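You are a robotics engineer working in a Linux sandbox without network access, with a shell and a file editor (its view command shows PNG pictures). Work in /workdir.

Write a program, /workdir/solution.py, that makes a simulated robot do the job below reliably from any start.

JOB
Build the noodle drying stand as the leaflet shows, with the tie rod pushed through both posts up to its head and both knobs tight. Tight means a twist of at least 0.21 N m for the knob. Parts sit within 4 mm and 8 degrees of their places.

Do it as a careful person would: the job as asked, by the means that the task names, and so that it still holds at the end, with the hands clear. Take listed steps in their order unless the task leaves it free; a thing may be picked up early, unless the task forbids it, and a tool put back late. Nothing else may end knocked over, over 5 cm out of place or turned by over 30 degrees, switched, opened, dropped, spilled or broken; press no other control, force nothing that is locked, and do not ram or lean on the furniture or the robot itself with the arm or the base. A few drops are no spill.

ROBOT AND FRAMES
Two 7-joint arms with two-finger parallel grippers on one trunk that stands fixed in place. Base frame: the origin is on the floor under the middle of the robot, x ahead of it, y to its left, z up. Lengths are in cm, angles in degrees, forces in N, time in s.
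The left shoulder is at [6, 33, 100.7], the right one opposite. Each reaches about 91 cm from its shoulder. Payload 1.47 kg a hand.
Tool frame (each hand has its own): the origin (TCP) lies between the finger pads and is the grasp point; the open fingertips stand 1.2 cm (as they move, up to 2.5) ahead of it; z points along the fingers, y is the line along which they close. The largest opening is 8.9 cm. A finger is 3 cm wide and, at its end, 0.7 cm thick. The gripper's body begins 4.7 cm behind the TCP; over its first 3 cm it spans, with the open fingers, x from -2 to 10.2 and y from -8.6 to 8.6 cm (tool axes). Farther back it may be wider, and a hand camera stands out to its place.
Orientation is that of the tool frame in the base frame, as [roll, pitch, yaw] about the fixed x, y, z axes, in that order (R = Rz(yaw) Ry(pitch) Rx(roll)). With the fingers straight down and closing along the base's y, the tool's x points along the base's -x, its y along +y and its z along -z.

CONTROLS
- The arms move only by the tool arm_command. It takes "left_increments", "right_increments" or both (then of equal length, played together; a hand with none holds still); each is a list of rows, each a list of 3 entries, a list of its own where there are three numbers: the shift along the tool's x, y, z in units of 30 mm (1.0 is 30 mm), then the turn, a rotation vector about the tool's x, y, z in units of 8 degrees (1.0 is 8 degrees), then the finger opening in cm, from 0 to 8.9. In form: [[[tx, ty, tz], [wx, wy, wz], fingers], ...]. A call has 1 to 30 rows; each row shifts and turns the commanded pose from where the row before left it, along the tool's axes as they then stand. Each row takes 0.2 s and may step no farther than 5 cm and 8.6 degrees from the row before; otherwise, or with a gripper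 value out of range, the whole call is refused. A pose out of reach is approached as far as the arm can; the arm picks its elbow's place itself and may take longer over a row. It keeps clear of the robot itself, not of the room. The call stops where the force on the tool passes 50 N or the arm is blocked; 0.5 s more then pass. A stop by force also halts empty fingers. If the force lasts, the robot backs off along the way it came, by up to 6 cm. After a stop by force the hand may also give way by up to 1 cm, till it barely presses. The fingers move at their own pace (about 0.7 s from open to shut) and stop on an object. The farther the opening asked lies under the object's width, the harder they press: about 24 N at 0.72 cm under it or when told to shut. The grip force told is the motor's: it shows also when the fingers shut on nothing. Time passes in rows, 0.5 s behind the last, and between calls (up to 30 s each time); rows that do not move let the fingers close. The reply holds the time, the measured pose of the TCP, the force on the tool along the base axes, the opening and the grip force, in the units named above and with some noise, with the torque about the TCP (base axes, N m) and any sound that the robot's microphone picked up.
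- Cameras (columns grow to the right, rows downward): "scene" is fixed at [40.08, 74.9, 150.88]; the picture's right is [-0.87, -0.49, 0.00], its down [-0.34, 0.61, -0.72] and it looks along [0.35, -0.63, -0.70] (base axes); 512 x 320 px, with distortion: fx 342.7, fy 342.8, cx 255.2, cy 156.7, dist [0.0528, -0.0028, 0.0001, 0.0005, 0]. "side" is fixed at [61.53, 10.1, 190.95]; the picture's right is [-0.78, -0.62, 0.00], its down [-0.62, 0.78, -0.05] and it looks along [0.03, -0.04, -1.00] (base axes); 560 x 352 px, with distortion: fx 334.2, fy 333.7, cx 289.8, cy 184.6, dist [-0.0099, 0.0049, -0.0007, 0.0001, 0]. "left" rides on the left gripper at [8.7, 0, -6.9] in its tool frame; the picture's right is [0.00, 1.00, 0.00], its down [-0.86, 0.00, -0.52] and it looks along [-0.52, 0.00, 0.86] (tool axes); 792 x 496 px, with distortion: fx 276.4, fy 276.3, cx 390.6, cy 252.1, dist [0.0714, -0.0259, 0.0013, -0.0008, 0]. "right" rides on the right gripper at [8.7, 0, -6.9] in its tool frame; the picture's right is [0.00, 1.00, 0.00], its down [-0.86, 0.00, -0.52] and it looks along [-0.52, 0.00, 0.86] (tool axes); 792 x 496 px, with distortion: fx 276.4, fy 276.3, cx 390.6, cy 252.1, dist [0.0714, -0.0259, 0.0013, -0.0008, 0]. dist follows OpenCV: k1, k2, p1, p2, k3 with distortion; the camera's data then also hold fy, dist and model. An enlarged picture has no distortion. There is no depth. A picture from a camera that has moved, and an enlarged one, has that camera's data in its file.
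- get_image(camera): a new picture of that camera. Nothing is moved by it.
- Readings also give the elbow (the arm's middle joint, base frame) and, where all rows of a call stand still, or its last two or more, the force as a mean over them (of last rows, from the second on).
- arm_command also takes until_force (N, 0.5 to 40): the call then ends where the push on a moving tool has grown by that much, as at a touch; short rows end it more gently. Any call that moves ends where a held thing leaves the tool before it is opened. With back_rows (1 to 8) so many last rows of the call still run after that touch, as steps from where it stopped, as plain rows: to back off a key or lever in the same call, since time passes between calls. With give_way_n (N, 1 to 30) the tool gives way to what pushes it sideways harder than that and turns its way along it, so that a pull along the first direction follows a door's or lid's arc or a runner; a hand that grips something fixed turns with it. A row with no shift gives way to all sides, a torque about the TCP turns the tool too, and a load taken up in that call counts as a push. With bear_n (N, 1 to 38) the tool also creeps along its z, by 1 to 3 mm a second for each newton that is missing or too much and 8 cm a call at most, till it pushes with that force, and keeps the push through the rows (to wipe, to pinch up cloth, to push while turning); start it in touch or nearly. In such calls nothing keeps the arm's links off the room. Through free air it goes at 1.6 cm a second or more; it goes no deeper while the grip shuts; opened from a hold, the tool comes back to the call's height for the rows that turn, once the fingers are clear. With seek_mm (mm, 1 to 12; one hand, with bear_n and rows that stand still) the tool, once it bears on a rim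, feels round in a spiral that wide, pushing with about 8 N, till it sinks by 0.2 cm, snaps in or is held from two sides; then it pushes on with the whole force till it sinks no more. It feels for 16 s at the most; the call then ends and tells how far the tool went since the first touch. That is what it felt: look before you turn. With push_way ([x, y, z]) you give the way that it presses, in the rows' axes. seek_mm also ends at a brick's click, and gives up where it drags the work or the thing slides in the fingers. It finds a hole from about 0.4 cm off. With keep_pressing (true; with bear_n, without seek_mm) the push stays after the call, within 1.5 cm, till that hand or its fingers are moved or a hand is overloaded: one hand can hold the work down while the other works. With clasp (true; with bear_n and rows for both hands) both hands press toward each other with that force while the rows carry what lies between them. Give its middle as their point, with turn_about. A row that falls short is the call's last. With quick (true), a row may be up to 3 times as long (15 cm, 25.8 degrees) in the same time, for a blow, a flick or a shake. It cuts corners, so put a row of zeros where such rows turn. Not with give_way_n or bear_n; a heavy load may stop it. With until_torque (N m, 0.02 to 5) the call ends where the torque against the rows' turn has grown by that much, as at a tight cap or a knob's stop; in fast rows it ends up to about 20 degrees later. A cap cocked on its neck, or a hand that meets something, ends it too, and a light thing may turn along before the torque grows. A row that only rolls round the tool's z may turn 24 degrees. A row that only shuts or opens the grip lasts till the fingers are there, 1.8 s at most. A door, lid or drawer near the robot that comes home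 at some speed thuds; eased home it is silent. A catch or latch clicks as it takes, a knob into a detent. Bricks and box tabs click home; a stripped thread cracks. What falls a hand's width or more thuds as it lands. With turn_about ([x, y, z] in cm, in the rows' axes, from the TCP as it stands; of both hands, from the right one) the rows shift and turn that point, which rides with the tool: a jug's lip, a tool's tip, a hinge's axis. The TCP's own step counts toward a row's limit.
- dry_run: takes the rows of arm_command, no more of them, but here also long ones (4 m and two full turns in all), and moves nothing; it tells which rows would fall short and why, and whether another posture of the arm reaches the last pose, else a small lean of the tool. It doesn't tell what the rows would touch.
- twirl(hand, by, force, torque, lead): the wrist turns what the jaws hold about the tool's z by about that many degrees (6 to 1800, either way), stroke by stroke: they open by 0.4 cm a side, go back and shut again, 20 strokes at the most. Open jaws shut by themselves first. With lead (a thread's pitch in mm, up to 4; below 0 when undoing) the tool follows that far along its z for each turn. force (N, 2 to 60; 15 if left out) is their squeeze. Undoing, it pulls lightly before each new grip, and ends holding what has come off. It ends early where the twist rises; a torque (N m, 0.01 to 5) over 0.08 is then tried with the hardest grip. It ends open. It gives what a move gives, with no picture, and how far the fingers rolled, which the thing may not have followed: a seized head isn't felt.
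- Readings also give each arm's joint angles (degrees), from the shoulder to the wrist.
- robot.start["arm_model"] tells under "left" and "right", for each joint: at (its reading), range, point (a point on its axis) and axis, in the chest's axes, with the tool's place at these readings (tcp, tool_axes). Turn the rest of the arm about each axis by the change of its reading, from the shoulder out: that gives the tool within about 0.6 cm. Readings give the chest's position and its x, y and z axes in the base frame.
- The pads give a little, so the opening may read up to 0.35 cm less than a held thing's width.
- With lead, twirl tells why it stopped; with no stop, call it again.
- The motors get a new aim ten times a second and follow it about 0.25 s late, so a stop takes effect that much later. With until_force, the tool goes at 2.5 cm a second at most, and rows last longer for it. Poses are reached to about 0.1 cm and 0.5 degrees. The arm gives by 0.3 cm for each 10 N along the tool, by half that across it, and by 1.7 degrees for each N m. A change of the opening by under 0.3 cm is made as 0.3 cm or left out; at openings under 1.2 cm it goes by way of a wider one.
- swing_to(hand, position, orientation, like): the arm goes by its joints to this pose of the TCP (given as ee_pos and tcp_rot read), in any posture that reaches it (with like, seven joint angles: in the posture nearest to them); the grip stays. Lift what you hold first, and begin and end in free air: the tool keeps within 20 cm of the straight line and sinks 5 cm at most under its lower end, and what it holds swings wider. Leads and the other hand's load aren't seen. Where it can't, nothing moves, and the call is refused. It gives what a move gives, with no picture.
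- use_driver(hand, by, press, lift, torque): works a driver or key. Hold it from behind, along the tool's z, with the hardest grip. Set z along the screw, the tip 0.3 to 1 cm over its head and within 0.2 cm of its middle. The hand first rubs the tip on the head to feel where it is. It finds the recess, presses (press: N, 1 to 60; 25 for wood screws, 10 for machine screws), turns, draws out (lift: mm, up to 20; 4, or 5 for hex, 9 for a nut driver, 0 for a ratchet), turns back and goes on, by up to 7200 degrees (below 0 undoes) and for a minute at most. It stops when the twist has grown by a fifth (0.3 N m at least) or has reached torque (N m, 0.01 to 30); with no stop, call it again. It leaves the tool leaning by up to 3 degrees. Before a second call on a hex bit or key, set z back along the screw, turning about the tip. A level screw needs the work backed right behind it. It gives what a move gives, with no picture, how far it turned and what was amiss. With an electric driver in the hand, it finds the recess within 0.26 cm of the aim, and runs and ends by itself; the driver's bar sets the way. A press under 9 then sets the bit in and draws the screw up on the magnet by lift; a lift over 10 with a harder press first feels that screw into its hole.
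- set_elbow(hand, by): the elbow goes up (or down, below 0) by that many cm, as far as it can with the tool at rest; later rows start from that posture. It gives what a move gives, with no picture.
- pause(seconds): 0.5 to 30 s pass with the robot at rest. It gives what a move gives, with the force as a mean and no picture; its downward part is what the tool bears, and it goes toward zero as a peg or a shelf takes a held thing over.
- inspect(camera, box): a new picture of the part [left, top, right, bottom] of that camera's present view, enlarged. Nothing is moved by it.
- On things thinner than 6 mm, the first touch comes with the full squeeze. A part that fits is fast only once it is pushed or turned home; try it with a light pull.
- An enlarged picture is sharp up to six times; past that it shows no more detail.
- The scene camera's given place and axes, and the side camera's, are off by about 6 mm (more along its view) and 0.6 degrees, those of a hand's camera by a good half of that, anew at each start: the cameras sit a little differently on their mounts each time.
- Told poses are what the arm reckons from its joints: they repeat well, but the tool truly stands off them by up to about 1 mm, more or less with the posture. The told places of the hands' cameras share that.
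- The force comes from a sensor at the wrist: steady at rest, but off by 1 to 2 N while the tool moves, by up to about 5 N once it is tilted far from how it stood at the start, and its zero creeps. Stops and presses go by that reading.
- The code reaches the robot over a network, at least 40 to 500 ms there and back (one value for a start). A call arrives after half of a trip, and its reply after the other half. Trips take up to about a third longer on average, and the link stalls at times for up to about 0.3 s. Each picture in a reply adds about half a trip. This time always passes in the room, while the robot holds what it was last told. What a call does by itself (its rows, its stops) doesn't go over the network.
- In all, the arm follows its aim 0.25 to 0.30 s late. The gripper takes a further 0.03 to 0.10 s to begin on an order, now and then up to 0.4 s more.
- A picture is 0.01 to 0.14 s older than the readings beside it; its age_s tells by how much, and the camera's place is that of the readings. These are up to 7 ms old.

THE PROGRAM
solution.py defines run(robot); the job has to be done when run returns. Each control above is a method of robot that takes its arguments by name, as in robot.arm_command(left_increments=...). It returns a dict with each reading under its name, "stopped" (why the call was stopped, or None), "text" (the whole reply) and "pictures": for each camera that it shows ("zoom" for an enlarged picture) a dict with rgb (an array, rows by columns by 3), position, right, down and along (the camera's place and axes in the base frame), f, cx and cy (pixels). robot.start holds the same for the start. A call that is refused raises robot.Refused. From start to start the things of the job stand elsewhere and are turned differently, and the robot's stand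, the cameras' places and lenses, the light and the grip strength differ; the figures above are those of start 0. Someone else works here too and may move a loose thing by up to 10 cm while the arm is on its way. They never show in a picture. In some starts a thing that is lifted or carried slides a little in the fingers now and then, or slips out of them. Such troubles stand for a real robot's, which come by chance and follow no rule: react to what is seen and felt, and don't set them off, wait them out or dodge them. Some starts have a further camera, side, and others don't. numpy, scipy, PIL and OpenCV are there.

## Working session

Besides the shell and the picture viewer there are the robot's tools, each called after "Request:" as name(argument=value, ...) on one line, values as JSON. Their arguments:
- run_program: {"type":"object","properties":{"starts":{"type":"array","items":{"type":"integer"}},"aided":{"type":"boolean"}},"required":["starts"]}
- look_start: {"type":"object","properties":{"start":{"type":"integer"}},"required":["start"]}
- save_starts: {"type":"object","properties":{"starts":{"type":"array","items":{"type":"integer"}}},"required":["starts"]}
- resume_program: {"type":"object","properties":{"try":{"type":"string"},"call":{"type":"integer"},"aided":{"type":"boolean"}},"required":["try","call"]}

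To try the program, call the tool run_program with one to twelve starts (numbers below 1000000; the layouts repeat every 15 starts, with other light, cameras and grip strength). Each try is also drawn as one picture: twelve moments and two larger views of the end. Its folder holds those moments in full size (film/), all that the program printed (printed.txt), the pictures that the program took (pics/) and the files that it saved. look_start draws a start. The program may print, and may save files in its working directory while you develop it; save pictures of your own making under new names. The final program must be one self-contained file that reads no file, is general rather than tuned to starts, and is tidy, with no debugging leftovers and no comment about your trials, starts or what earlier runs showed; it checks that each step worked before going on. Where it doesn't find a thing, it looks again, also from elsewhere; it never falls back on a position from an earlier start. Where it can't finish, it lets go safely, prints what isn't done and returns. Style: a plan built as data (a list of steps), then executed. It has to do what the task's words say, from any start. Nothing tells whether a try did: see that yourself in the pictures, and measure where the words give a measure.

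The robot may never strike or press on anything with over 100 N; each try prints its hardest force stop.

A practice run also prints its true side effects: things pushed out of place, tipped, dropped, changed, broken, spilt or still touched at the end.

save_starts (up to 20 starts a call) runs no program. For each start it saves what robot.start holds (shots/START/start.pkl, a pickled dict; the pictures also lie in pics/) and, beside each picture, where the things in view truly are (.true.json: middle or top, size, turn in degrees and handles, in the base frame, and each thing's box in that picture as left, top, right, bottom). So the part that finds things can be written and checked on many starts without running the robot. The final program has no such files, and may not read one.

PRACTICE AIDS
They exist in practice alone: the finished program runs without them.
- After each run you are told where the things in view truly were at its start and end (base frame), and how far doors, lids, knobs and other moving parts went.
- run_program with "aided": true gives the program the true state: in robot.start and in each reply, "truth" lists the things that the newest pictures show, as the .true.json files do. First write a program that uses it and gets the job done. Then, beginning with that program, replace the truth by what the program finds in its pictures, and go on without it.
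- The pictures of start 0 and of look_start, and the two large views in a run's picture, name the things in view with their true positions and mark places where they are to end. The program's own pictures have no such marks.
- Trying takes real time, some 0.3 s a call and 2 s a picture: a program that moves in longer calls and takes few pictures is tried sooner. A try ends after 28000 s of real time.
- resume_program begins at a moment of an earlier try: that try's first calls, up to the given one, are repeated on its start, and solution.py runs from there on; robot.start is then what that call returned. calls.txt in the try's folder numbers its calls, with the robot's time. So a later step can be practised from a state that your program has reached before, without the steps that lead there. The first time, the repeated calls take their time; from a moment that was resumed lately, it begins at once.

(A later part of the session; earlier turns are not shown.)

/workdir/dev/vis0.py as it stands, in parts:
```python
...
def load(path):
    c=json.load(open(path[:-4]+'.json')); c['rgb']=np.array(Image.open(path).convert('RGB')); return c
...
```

```bash
cd /workdir && cat src/60_steps.py src/90_plan.py build.sh dbuild.sh dev/hooks.py dev/devrun.py; ls runs runs/008_start0
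```

```text
# ---------------------------------------------------------------- the leaflet's steps

def pinch(point, yaw, lean, gap, floor):
    """The tool's pose with the lowest corner of its fingertips over the point, at the height floor."""
    R = facing(yaw, lean)
    corner = R @ [-1.5 * np.sign(lean) * min(abs(lean) / 15, 1), 0, fingertip(gap)]
    drop = fingertip(gap) * np.cos(np.radians(lean)) + 1.5 * abs(np.sin(np.radians(lean)))
    return pose([point[0] - corner[0], point[1] - corner[1], floor + drop], R)


def ahead(direction):
    """The heading of a line, taken the way that leads away from the robot."""
    return heading(direction if direction[0] > 0 else -direction)


def set_pan(job):
    """The pan is taken by one end wall and set between the cleats."""
    pan = job.choose("pan", lambda part: 0)
    if pan.T[0, 0] < 0:
        pan.T = pan.T @ pose(R=rot(Z, 180))
    hand = job.left if pan.T[1, 3] > 0 else job.right
    watcher = job.other(hand)

    def grasp(part):
        wall = apply(part.T, [0, hand.sign * (PAN_Y - PAN_WALL / 2), 0])
        return job.reachable(hand, [pinch(wall, ahead(part.T[:3, 0]), lean, 0.1, job.table + 0.3)
                                    for lean in range(45, 66, 5)])

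    job.watch_from_side(watcher)
    job.pick(hand, pan, grasp, PAN_WALL)
    hand.go(shifted(hand.T, 6 * Z - 1.5 * X), step=2)
    job.aim(hand, lambda: job.on_board(0, 0, 1.5), watcher)
    hand.go(job.on_board(0, 0, -0.4) @ inv(pan.T), step=0.3, until_force=4)
    note("pan seated", untwist(inv(job.board.T) @ hand.T @ pan.T))
    job.let_go(hand, "pan", 0.4)
    hand.go(shifted(hand.T, 5 * Z), step=2)
    job.withdraw(hand)


def stand_post(job, end):
    """A post is taken by the faces with the cross hole, turned upright and put into its socket."""
    hand, watcher = job.right, job.left
    post = job.choose("post", lambda part: -part.T[1, 3])
    if post.T[2, 0] > 0:
        post.T = post.T @ pose(R=rot(Z, 180))

    def grasp(part):
        return job.reachable(hand, [pinch(apply(part.T, [0, 0, 12]), heading(part.T[:3, 2]), lean, 2.2, job.table + 0.3)
                                    for lean in range(0, 31, 5)])

    job.watch_from_side(watcher)
    job.pick(hand, post, grasp, 2 * POST_HALF, 0.55)
    lifted = shifted(hand.T, 8 * Z - 2 * X)
    upright = job.on_board(0, end * SOCKET_Y, 5) @ inv(post.T)
    turned = pose([upright[0, 3] - 4, lifted[1, 3], upright[2, 3]], upright[:3, :3])
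    hand.go(shifted(hand.T, 3 * Z), lifted, turned, upright, step=3, turn=6)
    job.aim(hand, lambda: job.on_board(0, end * SOCKET_Y, 0.8), watcher)
    hand.go(job.on_board(0, end * SOCKET_Y, -SOCKET_DEPTH - 0.5) @ inv(post.T), step=0.3, until_force=8)
    note("post seated", untwist(inv(job.board.T) @ hand.T @ post.T))
    job.rig.call("pause", seconds=0.5)
    hand.go(shifted(hand.T, -0.6 * Z), step=0.2, until_force=20)
    note("post seated", untwist(inv(job.board.T) @ hand.T @ post.T))
    job.let_go(hand, ("post", end))
    hand.go(shifted(hand.T, -7 * hand.T[:3, 2]), step=2)
    views = [job.rig.look(h) for h in (hand, watcher)]
    job.follow_stand(views, views[0])
    share, count = fit([(view, post) for view in views], {post: [0.2, 0.2, 0.2, 2, 2, 2]}, job.scene)
    note("post stands", post, share, count, views, job.scene, untwist(inv(job.board.T) @ post.T))
    job.withdraw(hand)


# ---------------------------------------------------------------- the plan

PLAN = [("look over the table", Job.survey),
        ("flour pan", set_pan),
        ("left post", stand_post, 1),
        ("right post", stand_post, -1)]


def run(robot):
    job = Job(robot)
    for name, step, *arguments in PLAN:
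        step(job, *arguments)
#!/bin/bash
# usage: build.sh [extra dev files]  -> solution.py
cd /workdir; cat src/*.py "$@" > solution.py; python3 -m py_compile solution.py
#!/bin/bash
# usage: dbuild.sh [state file to resume or -] [stop step] [snaps 0/1] [extra file]
cd /workdir; R=None; [ -n "$1" ] && [ "$1" != "-" ] && R="'/workdir/$1'"
echo "RESUME=$R; STOP=${2:-99}; SNAPS=${3:-1}" > /tmp/cfg.py
./build.sh /tmp/cfg.py dev/hooks.py dev/devrun.py $4

# ================================================================ development hooks
import pickle, os, time, traceback
from PIL import Image
np.set_printoptions(precision=2, suppress=True, linewidth=200)
NCALL=[0]; NOW=[0]; TRUTH=[None]; VERBOSE=[1]
LOG=open('log.txt','w',buffering=1)
def log(*a): print(*a,file=LOG)
_call=Rig.call
def _c(self,name,**a):
    r=_call(self,name,**a); NCALL[0]+=1
    if 't' in r: NOW[0]=r['t']
    if r.get('truth'): TRUTH[0]=r['truth']
    if name not in ('get_image','inspect','dry_run'):
        side=a.get('hand') or ('left' if 'left_increments' in a else 'right' if 'right_increments' in a else None)
        extra=[l for l in r['text'].split('\n') if not l.startswith(('t:','left_','right_','chest')) and 'joints allow' not in l]
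        for h in self.hands:
            if side in (None,h.side) and (VERBOSE[0] or extra):
                log(f'  #{NCALL[0]} {NOW[0]:.0f}s {name[:5]} {h.side[0]}',h.T[:3,3],'f',h.force,'tq',h.torque,'gap',h.gap,'q',h.joints.round().astype(int),{k:v for k,v in a.items() if 'incre' not in k and k not in('hand','position','orientation','like')} or '',r['stopped'] or '',extra or '')
    return r
Rig.call=_c
def draw(view,parts,scene,scale=2,reach=2):
    im=cv2.resize(view.rgb.astype(np.uint8),None,fx=scale,fy=scale,interpolation=cv2.INTER_CUBIC)
    for p in parts:
        e=Edges(view,p,scene,reach)
        if not len(e.P): continue
        uv=view.project(apply(p.pose_in(view),e.P)); h=e.hits()
        for (u,v),ok in zip(uv,h):
            cv2.circle(im,(int(((u+.5)*scale-.5)*16),int(((v+.5)*scale-.5)*16)),14,(0,255,0) if ok else (255,0,255),-1,cv2.LINE_AA,4)
    return im
def snap(name,view,parts,scene):
    Image.fromarray(draw(view,parts,scene)).save(f'dbg_{NCALL[0]:03d}_{name}.jpg',quality=88)

def note(*things):
    txt=[]; part=views=scene=None
    for t in things:
        if isinstance(t,Part): part=t; txt.append(t.name)
        elif isinstance(t,list) and t and isinstance(t[0],View): views=t
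        elif isinstance(t,list) and t and isinstance(t[0],Part): scene=t
        elif isinstance(t,float): txt.append('%.2f'%t)
        else: txt.append(str(t))
    if part is not None and TRUTH[0] and views:
        T=part.pose_in(views[-1]); mid={'post':[0,0,11.2],'tie rod':[0,0,13.6],'bar':[0,0,1],'knob':[0,0,1.1],'pan':[0,0,1.1],'board':[0,0,-1.1]}.get(part.name,[0,0,0])
        c=apply(T,mid); tt=min(TRUTH[0],key=lambda t:np.linalg.norm(np.array(t['centre'])-c))
        txt.append(f"| est-true {c-tt['centre']} {tt['name']} yaw {tt['yaw']} tilt {tt['tilt']}")
    log('*',*txt)
    if views and part is not None and SNAPS:
        Image.fromarray(np.vstack([draw(v,[part]+scene[:1],scene) for v in views[-2:]])).save(f'dbg_{NCALL[0]:03d}_{str(things[0]).replace(" ","_")}.jpg',quality=85)
def save_state(job,i):
    parts=job.scene; idx={id(p):k for k,p in enumerate(parts)}
    st=dict(table=job.table,parts=[(p.name,p.T,p.hand.side if p.hand else None) for p in parts],built={k:idx[id(p)] for k,p in job.built.items()},loose=[idx[id(p)] for p in job.loose],
            hands={h.side:(h.mount.T,h.mount.margin,h.opening) for h in job.rig.hands},ncall=NCALL[0],next=i+1,arm_model=job.rig.robot.start['arm_model'],chest=job.rig.robot.start['chest position'])
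    pickle.dump(st,open(f'state_{i+1:02d}.pkl','wb'))
def load_state(robot,path):
    st=pickle.load(open(path,'rb')); robot.start.setdefault('arm_model',st['arm_model']); robot.start.setdefault('chest position',st['chest'])
    job=Job(robot); H={h.side:h for h in job.rig.hands}; parts=[]
    for n,T,h in st['parts']:
        p=Part(n,KINDS[n].shape,T); parts.append(p)
        if h: p.hand=H[h]; H[h].load=p
    job.table=st['table']; job.board=parts[0]; job.built={k:parts[i] for k,i in st['built'].items()}; job.loose=[parts[i] for i in st['loose']]
    for s,(T,m,o) in st['hands'].items(): H[s].mount.T=T; H[s].mount.margin=m; H[s].opening=o
    NCALL[0]=st['ncall']
    return job,st['next']
def run(robot):
    job,first=(Job(robot),0) if not RESUME else load_state(robot,RESUME)
    for i,(name,step,*arguments) in enumerate(PLAN):
        if i<first or i>=STOP: continue
        log('=====',i,name,'from call',NCALL[0]); print('step',i,name,'from call',NCALL[0])
        try: step(job,*arguments)
        except Exception:
            print(traceback.format_exc()[-700:]); log(traceback.format_exc()); return
        save_state(job,i)
    print('end at call',NCALL[0])
runs:
002_start0
003_start0
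004_start0
005_start0
006_start0
007_start0
007_start21
008_start0

runs/008_start0:
calls.txt
dbg_027_pick.jpg
dbg_029_pick.jpg
dbg_040_load.jpg
dbg_043_load.jpg
dbg_046_load.jpg
dbg_057_pick.jpg
dbg_059_pick.jpg
film
film.png
log.txt
pics
printed.txt
solution.py
state_01.pkl
state_02.pkl
```

```bash
cd /workdir && cat runs/008_start0/log.txt | cut -c1-260; cat runs/008_start0/printed.txt
```

```text
===== 0 look over the table from call 0
  #1 4s swing l [ 42.03  37.97 110.02] f [ 0.8 -0.5 -0.1] tq [0.07 0.11 0.03] gap 8.9 q [ -8 -38  -1 135   2  63 -10]   
  #2 7s swing r [ 42.   -37.99 109.96] f [ 0.1 -0.3  0.1] tq [0.04 0.03 0.01] gap 8.9 q [ -9 -38  -1 135   3  63 -10]   
  #3 10s arm_c l [ 62.9   33.16 106.96] f [ 0.5 -0.2 -0.5] tq [0.04 0.04 0.03] gap 8.9 q [ -5  -3   5 114   1  41   0]   
  #5 13s arm_c l [ 63.07   7.94 106.92] f [ 0.4 -0.3 -0.5] tq [0.05 0.03 0.03] gap 8.9 q [ 11  10  18  98 -21  49  38]   
  #7 17s arm_c l [63.86  7.37 92.28] f [ 0.6 -0.6  0.3] tq [0.09 0.1  0.  ] gap 8.9 q [  4  38  30  75 -19  72 -46]   
  #9 20s arm_c l [75.88  5.21 89.26] f [ 0.8 -0.5 -0.4] tq [0.09 0.06 0.08] gap 8.9 q [ 36  41 -18  90 -34  12  57]   
  #11 23s arm_c l [66.75 15.1  90.25] f [ 1.  -0.6 -0.1] tq [0.07 0.15 0.  ] gap 8.9 q [ 27  36 -14  78   9  67  97]   
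  #13 27s arm_c l [ 42.26  38.12 109.99] f [ 0.5 -0.8 -0.1] tq [0.11 0.07 0.04] gap 8.9 q [ 26 -43 -25 134 -20  67   9]   
  #14 30s arm_c r [ 62.91 -32.95 107.1 ] f [-0.3  0.   0. ] tq [ 0.01 -0.03  0.  ] gap 8.9 q [ -6  -3   6 114   1  41   0]   
  #16 33s arm_c r [ 63.09  -8.07 106.94] f [0.2 0.  0.3] tq [0.   0.04 0.  ] gap 8.9 q [ 10  10  19  98 -21  49  38]   
  #18 37s arm_c r [63.76 -2.69 92.3 ] f [ 0.3  0.2 -0.2] tq [-0.02  0.05  0.01] gap 8.9 q [ 10  43  29  68 -20  75 -42]   
  #20 40s arm_c r [75.86 -0.74 89.35] f [-0.2  0.1 -0.2] tq [-0.01 -0.05 -0.01] gap 8.9 q [ 36  44 -14  83 -37  18  61]   
  #22 44s arm_c r [ 66.8  -10.69  90.05] f [0.  0.2 0.2] tq [-0.04  0.    0.  ] gap 8.9 q [ 26  39 -10  73   7  68 102]   
  #24 49s arm_c r [ 41.94 -37.9  110.08] f [0.1 0.1 0. ] tq [-0.01  0.02  0.  ] gap 8.9 q [ 24 -43 -23 134 -19  67   9]   
===== 1 flour pan from call 24
  #25 58s arm_c r [ 62.8  -32.    99.92] f [ 0.2 -0.3 -0.4] tq [0.08 0.   0.03] gap 8.9 q [ 97 -66 -91 110 -11  48 -73]   
  #26 62s arm_c l [79.27 14.16 87.73] f [ 0.4  0.1 -0.9] tq [ 0.03 -0.03  0.02] gap 3.71 q [ 34  44 -23  92  -5   3  29]   
* pick pan 1.00 80 | est-true [-0.1  -0.16  0.04] flour pan yaw -89.0 tilt 0
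  #28 65s arm_c l [85.63 13.58 81.28] f [ 0.8 -0.3 -0.7] tq [0.07 0.02 0.06] gap 1.73 q [ 26  64 -19  68  -3   8  28]   
* pick pan 0.95 175 | est-true [-0.05 -0.18  0.  ] flour pan yaw -89.0 tilt 0
  #30 67s arm_c l [85.72 13.43 80.01] f [ 0.3  0.  -0.1] tq [0.04 0.05 0.03] gap 1.73 q [ 26  65 -19  66  -3   8  28]   
  #31 68s arm_c l [85.71 13.41 77.32] f [0.1 0.4 1.3] tq [0.05 0.03 0.04] gap 1.73 q [ 26  69 -20  65  -3   6  29] {'until_force': 6}  
  #32 69s arm_c l [85.71 13.42 77.31] f [0.4 0.  3.3] tq [0.01 0.01 0.04] gap 1.73 q [ 26  69 -20  65  -3   5  29]   
  #33 70s arm_c l [85.73 13.43 77.31] f [ 0.1 -0.3  4.7] tq [ 0.   -0.02  0.05] gap 1.73 q [ 26  69 -20  64  -3   6  29]   
  #34 71s arm_c l [85.72 13.44 77.31] f [ 0.  -0.3  5.7] tq [-0.04  0.01  0.04] gap 1.73 q [ 26  69 -20  64  -3   6  29]   
  #35 72s arm_c l [85.73 13.41 77.31] f [ 0.1 -0.4  7.4] tq [-0.08  0.03  0.04] gap 1.76 q [ 26  69 -19  64  -3   5  29]   
  #36 73s arm_c l [85.75 13.5  77.28] f [-0.3  0.3  7.2] tq [ 0.01 -0.11  0.03] gap 0.29 q [ 26  69 -20  64  -3   6  29]   
  #37 75s arm_c l [84.1  13.62 82.42] f [ 0.2 -0.1 -1.5] tq [0.16 0.02 0.04] gap 0.32 q [ 29  59 -20  74  -4   7  28]   
  #38 76s arm_c l [69.79 11.96 81.78] f [ 0.5 -0.4 -1.5] tq [0.2  0.08 0.06] gap 0.32 q [ 56  45 -38 114   1 -10  37]   
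* load pan 0.92 128 [ 0.22  0.02 -0.06  2.71  1.75  0.86] | est-true [ 0.36 -0.28  0.54] flour pan yaw -87.0 tilt 2
* aim error [ 0.53  0.28 -0.05  2.31 -1.66  1.11]
  #41 78s arm_c l [69.53 11.77 81.48] f [ 0.3 -0.6 -1.2] tq [0.2  0.06 0.06] gap 0.32 q [ 51  42 -33 114  -1 -10  36]   
* load pan 0.81 125 [-0.8  -0.82  0.76 -0.49 -0.24  0.26] | est-true [ 0.18  0.48 -0.51] flour pan yaw -88.0 tilt 1
* aim error [-0.18  0.75 -1.14 -0.17  0.15 -0.54]
  #44 80s arm_c l [69.63 11.09 82.58] f [ 0.4  0.3 -2.1] tq [0.17 0.02 0.02] gap 0.32 q [ 53  42 -35 113   0  -8  37]   
* load pan 0.95 146 [-1.13 -0.37  0.23 -1.68  0.38 -0.72] | est-true [-0.67  0.81 -1.31] flour pan yaw -87.0 tilt 1
* aim error [-0.73  0.28 -0.73 -1.88 -0.34 -0.56]
  #47 82s arm_c l [70.36 10.56 83.69] f [ 0.5 -0.6 -1.7] tq [0.22 0.05 0.08] gap 0.32 q [ 55  42 -37 111   0  -4  37]   
  #48 83s arm_c l [70.3  10.76 83.51] f [ 0.4 -0.2 -1.5] tq [0.18 0.06 0.04] gap 0.32 q [ 55  42 -37 111   0  -4  37]   
  #49 84s arm_c l [70.38 10.71 83.61] f [ 0.6 -0.3 -1.8] tq [0.2  0.04 0.06] gap 0.32 q [ 55  42 -38 111   0  -4  37]   
  #50 84s arm_c l [70.29 10.67 83.62] f [ 0.5 -0.1 -1.6] tq [0.16 0.05 0.04] gap 0.32 q [ 54  42 -36 111   0  -4  36]   
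  #51 86s arm_c l [70.35 10.67 81.68] f [ 0.4  0.1 -1.5] tq [0.13 0.05 0.02] gap 0.32 q [ 55  45 -37 110   1  -6  38] {'until_force': 4}  
* pan seated [ 0.08  0.02 -0.46  0.36 -0.21  0.28]
  #52 88s arm_c l [70.38 10.67 81.7 ] f [ 0.5 -0.3 -0.3] tq [0.07 0.05 0.06] gap 1.09 q [ 55  45 -37 110   1  -6  38]   
  #53 89s arm_c l [70.35 10.69 86.7 ] f [ 0.2 -0.1 -0.8] tq [ 0.05 -0.03  0.03] gap 1.09 q [ 57  39 -40 111   0   0  36]   
  #54 92s arm_c l [ 42.12  38.21 109.83] f [ 0.5 -0.2 -0.5] tq [0.04 0.05 0.02] gap 1.09 q [ 138   42 -158  134   25   68  -29]   
===== 2 left post from call 54
  #55 95s arm_c l [58.99 35.77 99.88] f [ 0.  -0.2 -0.7] tq [-0.02 -0.04 -0.04] gap 1.09 q [ 127  -11 -149  116   60   68 -118]   
  #56 99s arm_c r [ 65.1  -20.09  89.02] f [0.3 0.4 0.4] tq [-0.05  0.06  0.  ] gap 5.28 q [ 160  -37 -138   88  -26   65   25]   
* pick post 0.99 191 | est-true [-0.06 -0.02  0.03] post yaw -87.0 tilt 90
  #58 100s arm_c r [ 68.29 -19.41  80.88] f [0.1 0.  0.1] tq [0.   0.02 0.  ] gap 3.26 q [ 162  -52 -136   80  -38   63   29]   
* pick post 0.96 392 | est-true [-0.07 -0.02  0.04] post yaw -87.0 tilt 90
  #60 102s arm_c r [ 68.21 -19.5   79.92] f [0.5 0.2 0. ] tq [-0.03  0.08  0.  ] gap 3.26 q [ 162  -53 -136   81  -39   62   30]   
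  #61 104s arm_c r [ 68.23 -19.55  76.81] f [0.3 0.1 0.1] tq [-0.01  0.05  0.01] gap 3.26 q [ 162  -56 -137   82  -41   59   31] {'until_force': 6}  
  #62 104s arm_c r [ 68.24 -19.48  76.84] f [ 0.  -0.4  0.2] tq [0.05 0.02 0.  ] gap 3.26 q [ 162  -56 -137   81  -41   59   31]   
  #63 106s arm_c r [ 68.26 -19.44  76.85] f [0.  0.1 0.2] tq [-0.02 -0.01  0.  ] gap 2.21 q [ 162  -56 -137   81  -41   59   31]   
  #64 107s arm_c r [ 66.07 -19.36  85.81] f [0.1 0.3 0.3] tq [-0.03  0.02 -0.01] gap 0.0 q [ 153  -38 -131   99  -40   50   35]  stopped in row 6 (right hand): the held thing left the tool; the commanded pose is now the measured one ['stopped in row 6 (right h
Traceback (most recent call last):
  File "solution.py", line 917, in run
    try: step(job,*arguments)
         ~~~~^^^^^^^^^^^^^^^^
  File "solution.py", line 820, in stand_post
    hand.go(shifted(hand.T, 3 * Z), lifted, turned, upright, step=3, turn=6)
    ~~~~~~~^^^^^^^^^^^^^^^^^^^^^^^^^^^^^^^^^^^^^^^^^^^^^^^^^^^^^^^^^^^^^^^^^
  File "solution.py", line 528, in go
    raise Trouble(f"the {self.side} hand was stopped: {reply['stopped']}")
<run_path>.Trouble: the right hand was stopped: stopped in row 6 (right hand): the held thing left the tool; the commanded pose is now the measured one

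step 0 look over the table from call 0
step 1 flour pan from call 24
step 2 left post from call 54
Traceback (most recent call last):
  File "solution.py", line 917, in run
    try: step(job,*arguments)
         ~~~~^^^^^^^^^^^^^^^^
  File "solution.py", line 820, in stand_post
    hand.go(shifted(hand.T, 3 * Z), lifted, turned, upright, step=3, turn=6)
    ~~~~~~~^^^^^^^^^^^^^^^^^^^^^^^^^^^^^^^^^^^^^^^^^^^^^^^^^^^^^^^^^^^^^^^^^
  File "solution.py", line 528, in go
    raise Trouble(f"the {self.side} hand was stopped: {reply['stopped']}")
<run_path>.Trouble: the right hand was stopped: stopped in row 6 (right hand): the held thing left the tool; the commanded pose is now the measured one
```

View /workdir/runs/008_start0/dbg_046_load.jpg

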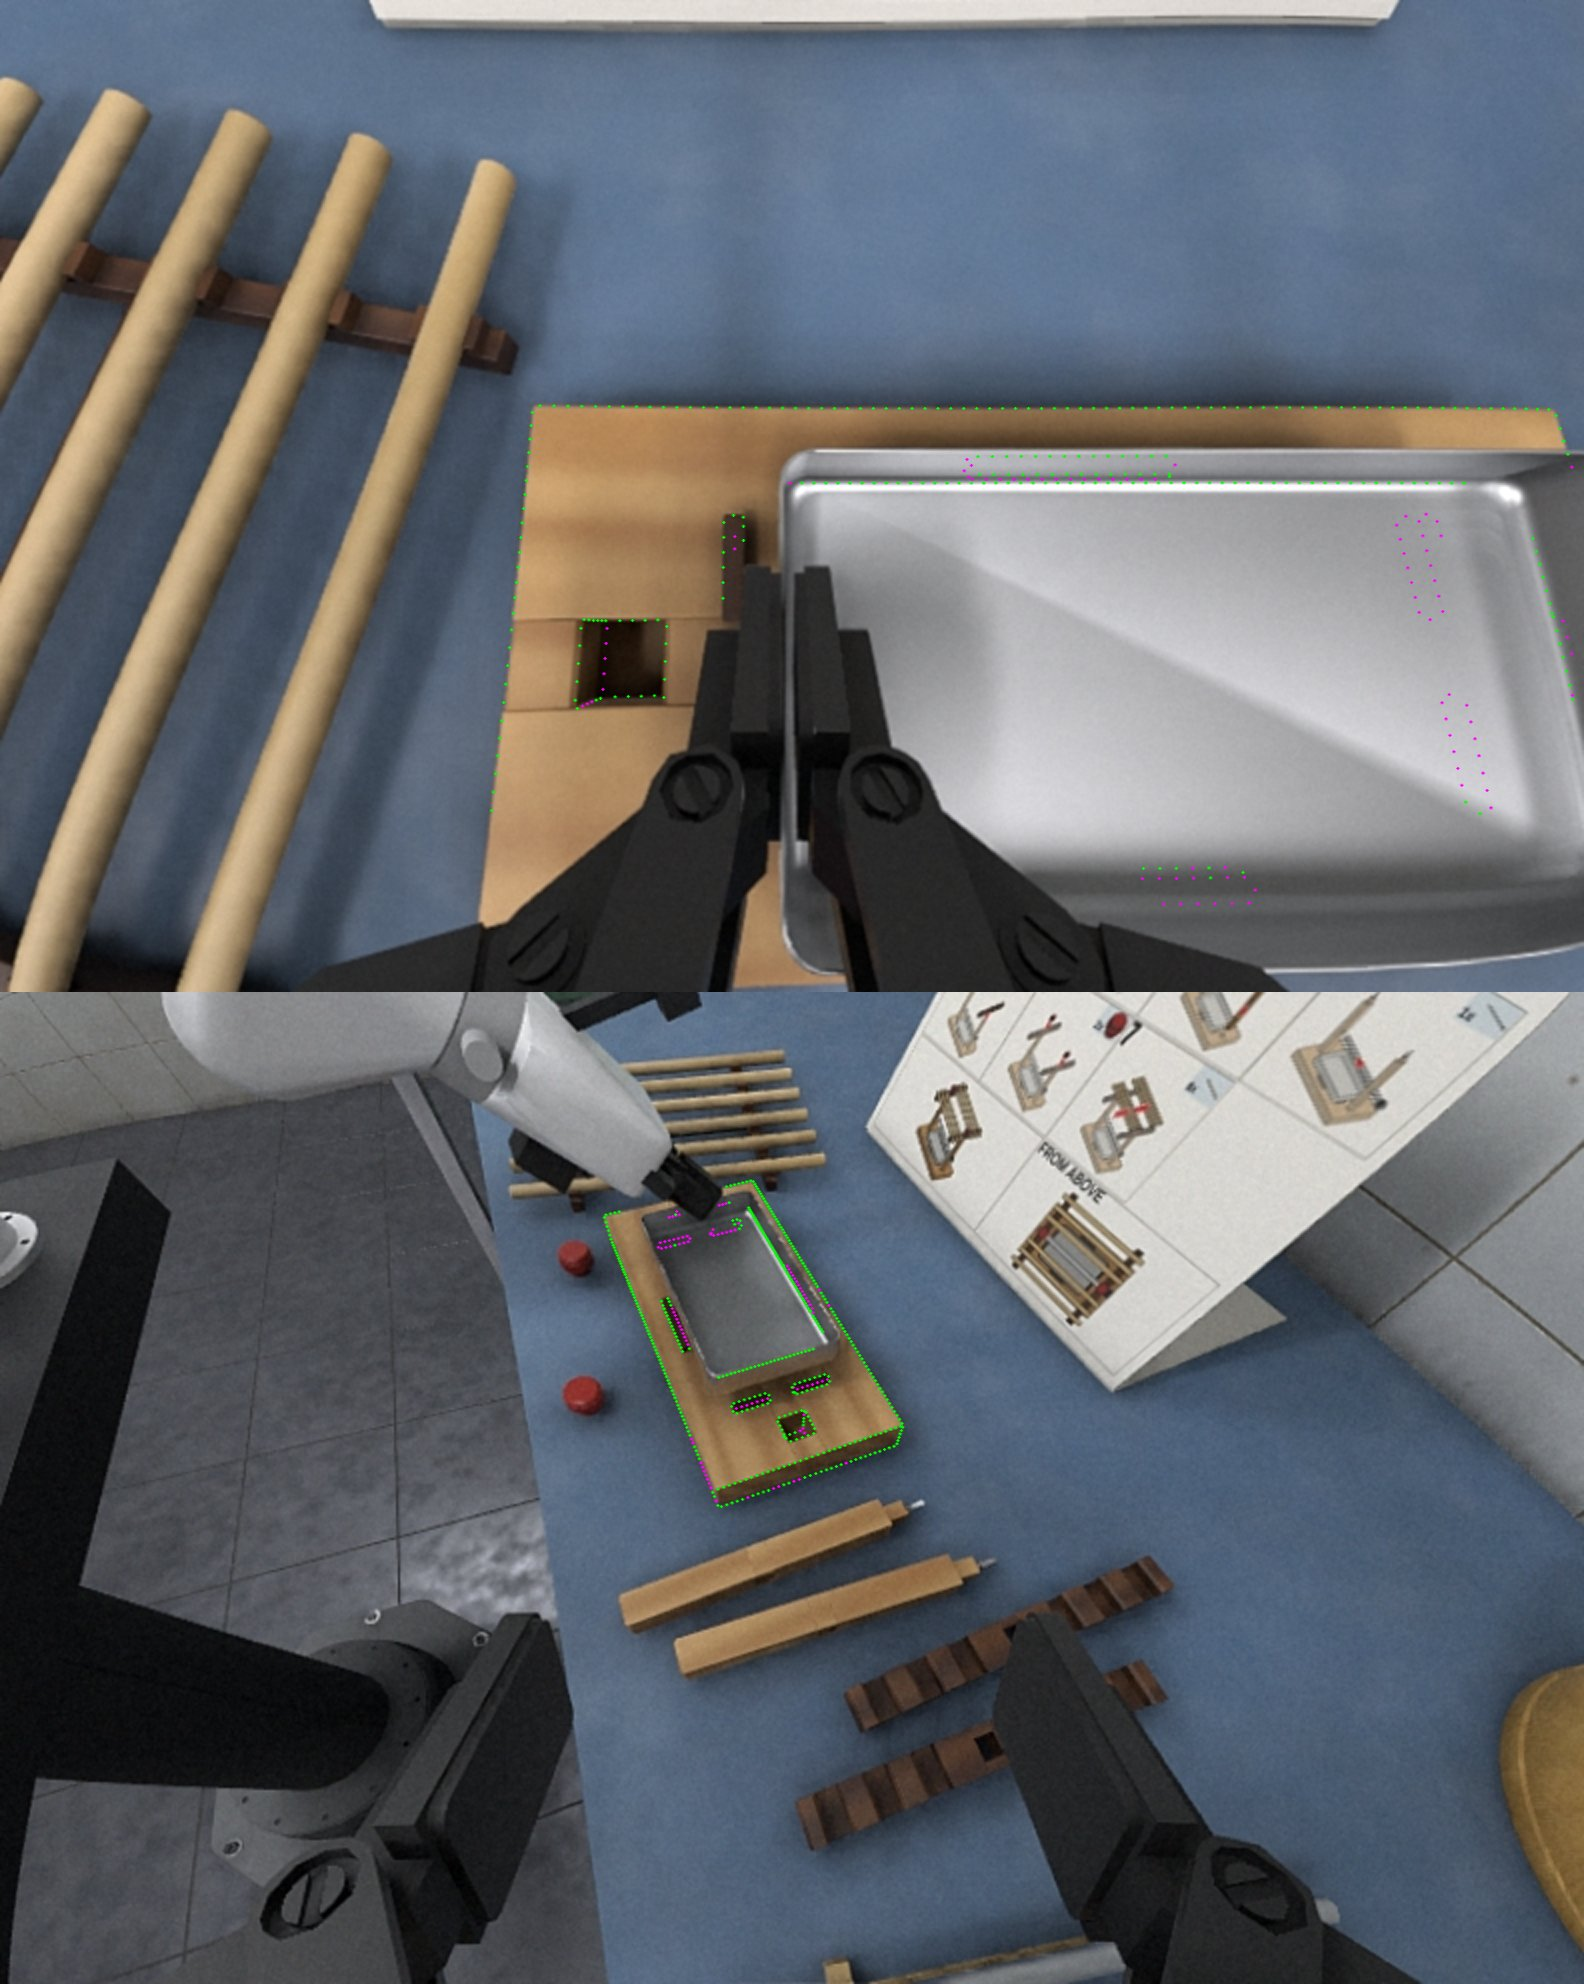

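View /workdir/runs/008_start0/film.png

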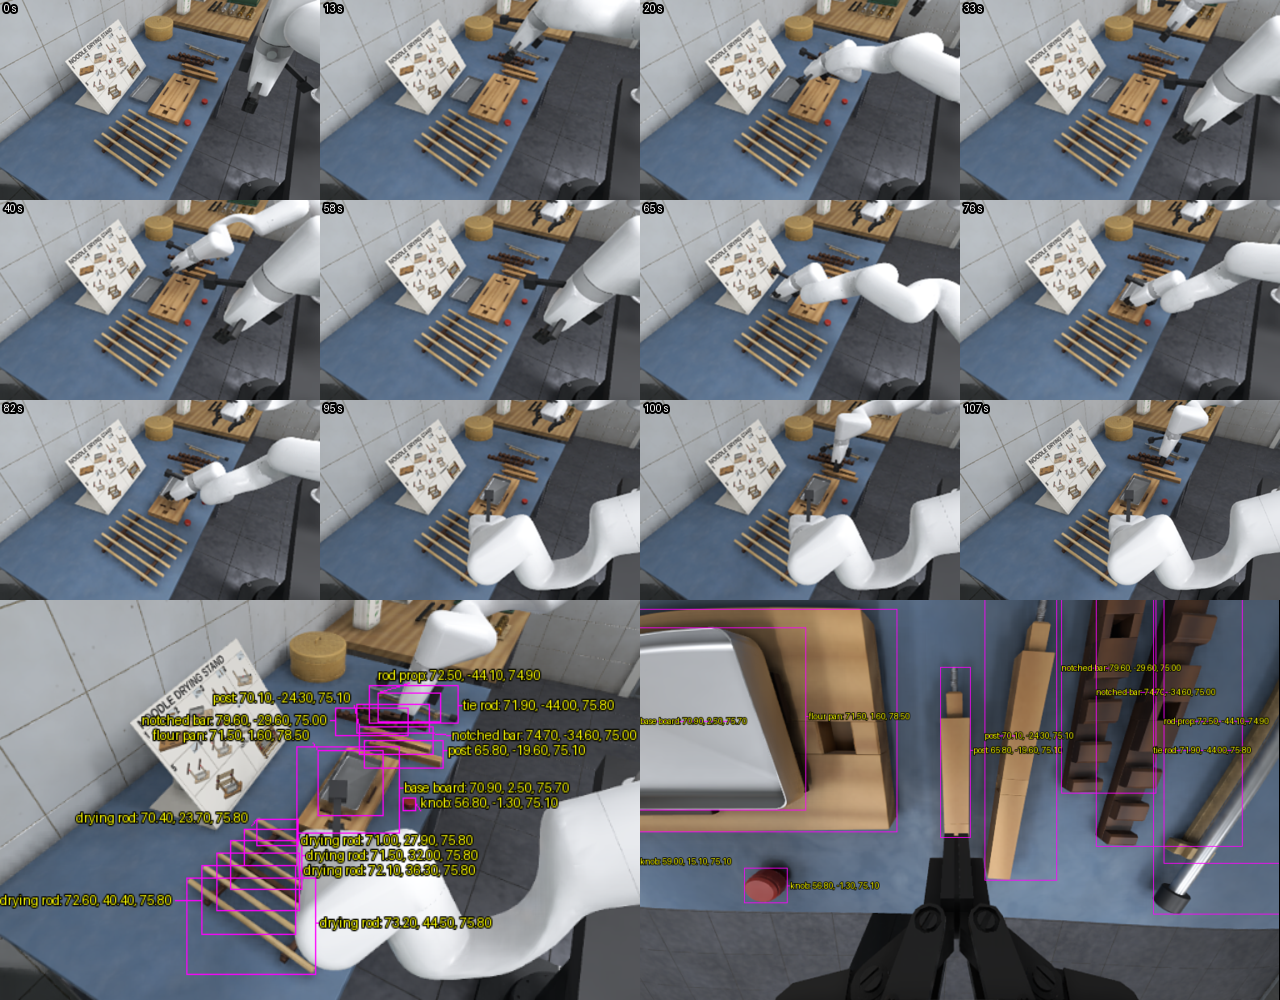

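```bash
cd /workdir && python3 - <<'E'
import pickle,numpy as np
s=pickle.load(open('shots/0/start.pkl','rb'))
print(s['arm_model']['left']['range']); print(s['arm_model']['right']['range'])
E
cat dev/off.py; cat dev/kin.py; cat dev/t_find.py; ls runs/008_start0/pics | head -40; head -70 runs/008_start0/calls.txt | cut -c1-150 | tail -8
```

```text
[[-175.0, 175.0], [-116.0, 118.0], [-175.0, 175.0], [-3.0, 181.0], [-175.0, 175.0], [-95.0, 178.0], [-175.0, 175.0]]
[[-175.0, 175.0], [-116.0, 118.0], [-175.0, 175.0], [-3.0, 181.0], [-175.0, 175.0], [-95.0, 178.0], [-175.0, 175.0]]
import sys, json, glob, os
from PIL import Image
for f in sorted(glob.glob('/workdir/src/[1-3]*.py')): exec(open(f).read())
np.set_printoptions(precision=3, suppress=True, linewidth=170)
TOLD={'left':pose([8.605,0.14,-6.883],np.c_[[0,1,0],[-0.856,0,-0.517],[-0.517,0,0.856]]),'right':pose([8.648,-0.052,-7.008],np.c_[[0,1,0],[-0.856,0,-0.517],[-0.517,0,0.856]])}
def loadv(path,side,mount,gap=8.9):
    c=json.load(open(path[:-4]+'.json')); c['rgb']=np.array(Image.open(path).convert('RGB'))
    v=View(c,mount,{}, {side:gap}); v.tools={side:v.told@inv(TOLD[side])}; v.path=path
    return v
def draw(view,parts,scene,scale=2,reach=2,crop=None):
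    im=cv2.resize(view.rgb.astype(np.uint8),None,fx=scale,fy=scale,interpolation=cv2.INTER_CUBIC)
    for p in parts:
        e=Edges(view,p,scene,reach)
        if not len(e.P): continue
        uv=view.project(apply(p.pose_in(view),e.P)); h=e.hits()
        for (u,v),ok in zip(uv,h):
            cv2.circle(im,(int(((u+.5)*scale-.5)*16),int(((v+.5)*scale-.5)*16)),16,(0,255,0) if ok else (255,0,255),-1,cv2.LINE_AA,4)
    if crop: im=im[crop[1]*scale:crop[3]*scale,crop[0]*scale:crop[2]*scale]
    return im
def lying(c,yaw,back):
    R=rot(Z,yaw)@rot(Y,90); return pose(np.array(c)-back*R[:,2],R)
def from_truth(t):
    c=np.array(t['centre'],float); n=t['name']; y=t['yaw']+90
    if n=='base board': return Part(n,BOARD,pose([c[0],c[1],76.84],rot(Z,y)))
    if n=='flour pan': return Part(n,PAN,pose([c[0],c[1],74],rot(Z,y)))
    if n=='post': return Part(n,POST,lying(c,y,11.2))
    if n=='notched bar': return Part(n,BAR,pose([c[0],c[1],74],rot(Z,y)))
    if n=='tie rod': return Part(n,TIE,lying(c,y,13.6))
    if n=='drying rod': return Part(n,ROD,lying(c,y,0))
    if n=='knob': return Part(n,KNOB,pose([c[0],c[1],74]))
def truth_scene(s):
    th={}
    for f in glob.glob(f'/workdir/shots/{s%15}/pics/*.true.json'):
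        for t in json.load(open(f))['things']: th[(t['name'],tuple(t['centre']))]=t
    return [p for p in (from_truth(t) for k,t in sorted(th.items())) if p]
def flat_spread(p,s=1,a=3):
    if p.shape in (POST,): return [0,s,s,a,0,0]
    if p.shape in (TIE,ROD): return [0.1,s,s,a,0.5,0]
    if p.shape is KNOB: return [s,s,0,0,0,0]
    return [s,s,0,0,0,a]
DOWN=np.diag([-1.,1,-1])
import numpy as np, pickle
from scipy.spatial.transform import Rotation as Rot
from scipy.optimize import least_squares
d=pickle.load(open('/workdir/shots/0/start.pkl','rb'))
M=d['arm_model']; CH=np.array(d['chest position'])
def fk(side,q,pts=False):
    m=M[side]; R=np.eye(3); t=np.zeros(3); P=[]
    for i in range(7):
        a=np.array(m['axis'][i]); a=a/np.linalg.norm(a); p=np.array(m['point'][i])
        P.append(R@p+t+CH)
        Ri=Rot.from_rotvec(a*np.radians(q[i]-m['at'][i])).as_matrix()
        t=t+R@(p-Ri@p); R=R@Ri
    out=R@np.array(m['tcp'])+t+CH, R@np.array(m['tool_axes']).T
    return (out+(P,)) if pts else out
if __name__=='__main__':
    print(fk('right',[32.7,61.4,-4,20.9,-7.6,79.1,-148.4]))
    for q4 in (0,10,20,23,26,30,40,50,60):
        p,R,P=fk('right',[0,0,0,q4,0,0,0],True); print(q4,np.linalg.norm(P[4]-P[0]), R.T@(p-P[4]))
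    import json,glob
    for s in range(15):
        for f in glob.glob(f'/workdir/shots/{s}/pics/*side.true.json'):
            for t in json.load(open(f))['things']:
                if t['name']=='base board':
                    c=np.array(t['centre'][:2]); a=np.radians(t['yaw']); u=np.array([np.cos(a),np.sin(a)])
                    print(s,np.linalg.norm(c+13*u-[6,-33]).round(1),np.linalg.norm(c-13*u-[6,33]).round(1))
exec(open('/workdir/dev/off.py').read())
import pickle,time
NM={'board':'base board','pan':'flour pan','bar':'notched bar','rod':'drying rod'}
for d in sys.argv[1:]:
    s=int(d.split('start')[-1].strip('/')); tr=truth_scene(s)
    M={'left':Mount(),'right':Mount()}
    V=[View(p,M[h],t,g) for h,p,t,g in pickle.load(open(d+'/views.pkl','rb'))]
    t0=time.time()
    f=find(KINDS['board'],[V[1]],74,[],1); print(d,'board',[(round(a,2),untwist(p.T)) for a,p in f])
    board=f[0][1]
    unk={M['left']:[.4]*6,M['right']:[.4]*6,board:[1,1,.5,0,0,3]}
    Vb=V[1:5]+V[6:]
    fit([(v,board) for v in Vb],unk,[],(12,8,6,4))
    for v in Vb: unk[v]=[.03,.03,.03,.04,.04,.04]
    q=fit([(v,board) for v in Vb],unk,[],(4,2.5,2))
    print('  cal',q,untwist(M['left'].T),untwist(M['right'].T),untwist(board.T),'true',tr[0].T[:3,3])
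    for m in M.values(): m.margin=.15
    table=board.T[2,3]-BOARD_THICK
    for k,n,vs in (('pan',1,[1,6]),('post',2,[0,1]),('tie rod',1,[0]),('bar',2,[0]),('knob',2,[1,6]),('rod',6,[5])):
        f=find(KINDS[k],[V[i] for i in vs],table,[board],n)
        out=[]
        for a,p in f:
            t=min((t for t in tr if t.name==NM.get(k,k)),key=lambda t:np.linalg.norm(t.T[:3,3]-p.T[:3,3]))
            ax=2 if k in('post','tie rod','rod','knob') else 0
            an=angle_between(t.T[:3,ax],p.T[:3,ax]); 
            if k in ('rod','bar','pan'): an=min(an,180-an)
            out.append('%.2f/%.2fcm/%.1f'%(a,np.linalg.norm(t.T[:3,3]-p.T[:3,3]),an)+(' ROLL' if k=='post' and abs(p.T[2,1])>.5 else ''))
        print('  ',k,'OK' if len(f)==n else 'COUNT',out)
    print('  time %.1f'%(time.time()-t0))
000_left.json
000_left.png
000_right.json
000_right.png
000_scene.json
000_scene.png
000_side.json
000_side.png
005_left.json
005_left.png
008_left.json
008_left.png
010_left.json
010_left.png
013_left.json
013_left.png
015_left.json
015_left.png
019_right.json
019_right.png
022_right.json
022_right.png
024_right.json
024_right.png
027_right.json
027_right.png
029_right.json
029_right.png
035_left.json
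035_left.png
038_left.json
038_left.png
050_left.json
050_left.png
051_right.json
051_right.png
053_left.json
053_left.png
054_right.json
054_right.png
57 98.7 s get_image
58 100.3 s arm_command
59 100.5 s get_image
60 101.6 s arm_command
61 103.5 s arm_command
62 104.4 s arm_command
63 105.5 s arm_command
64 107.2 s arm_command
```

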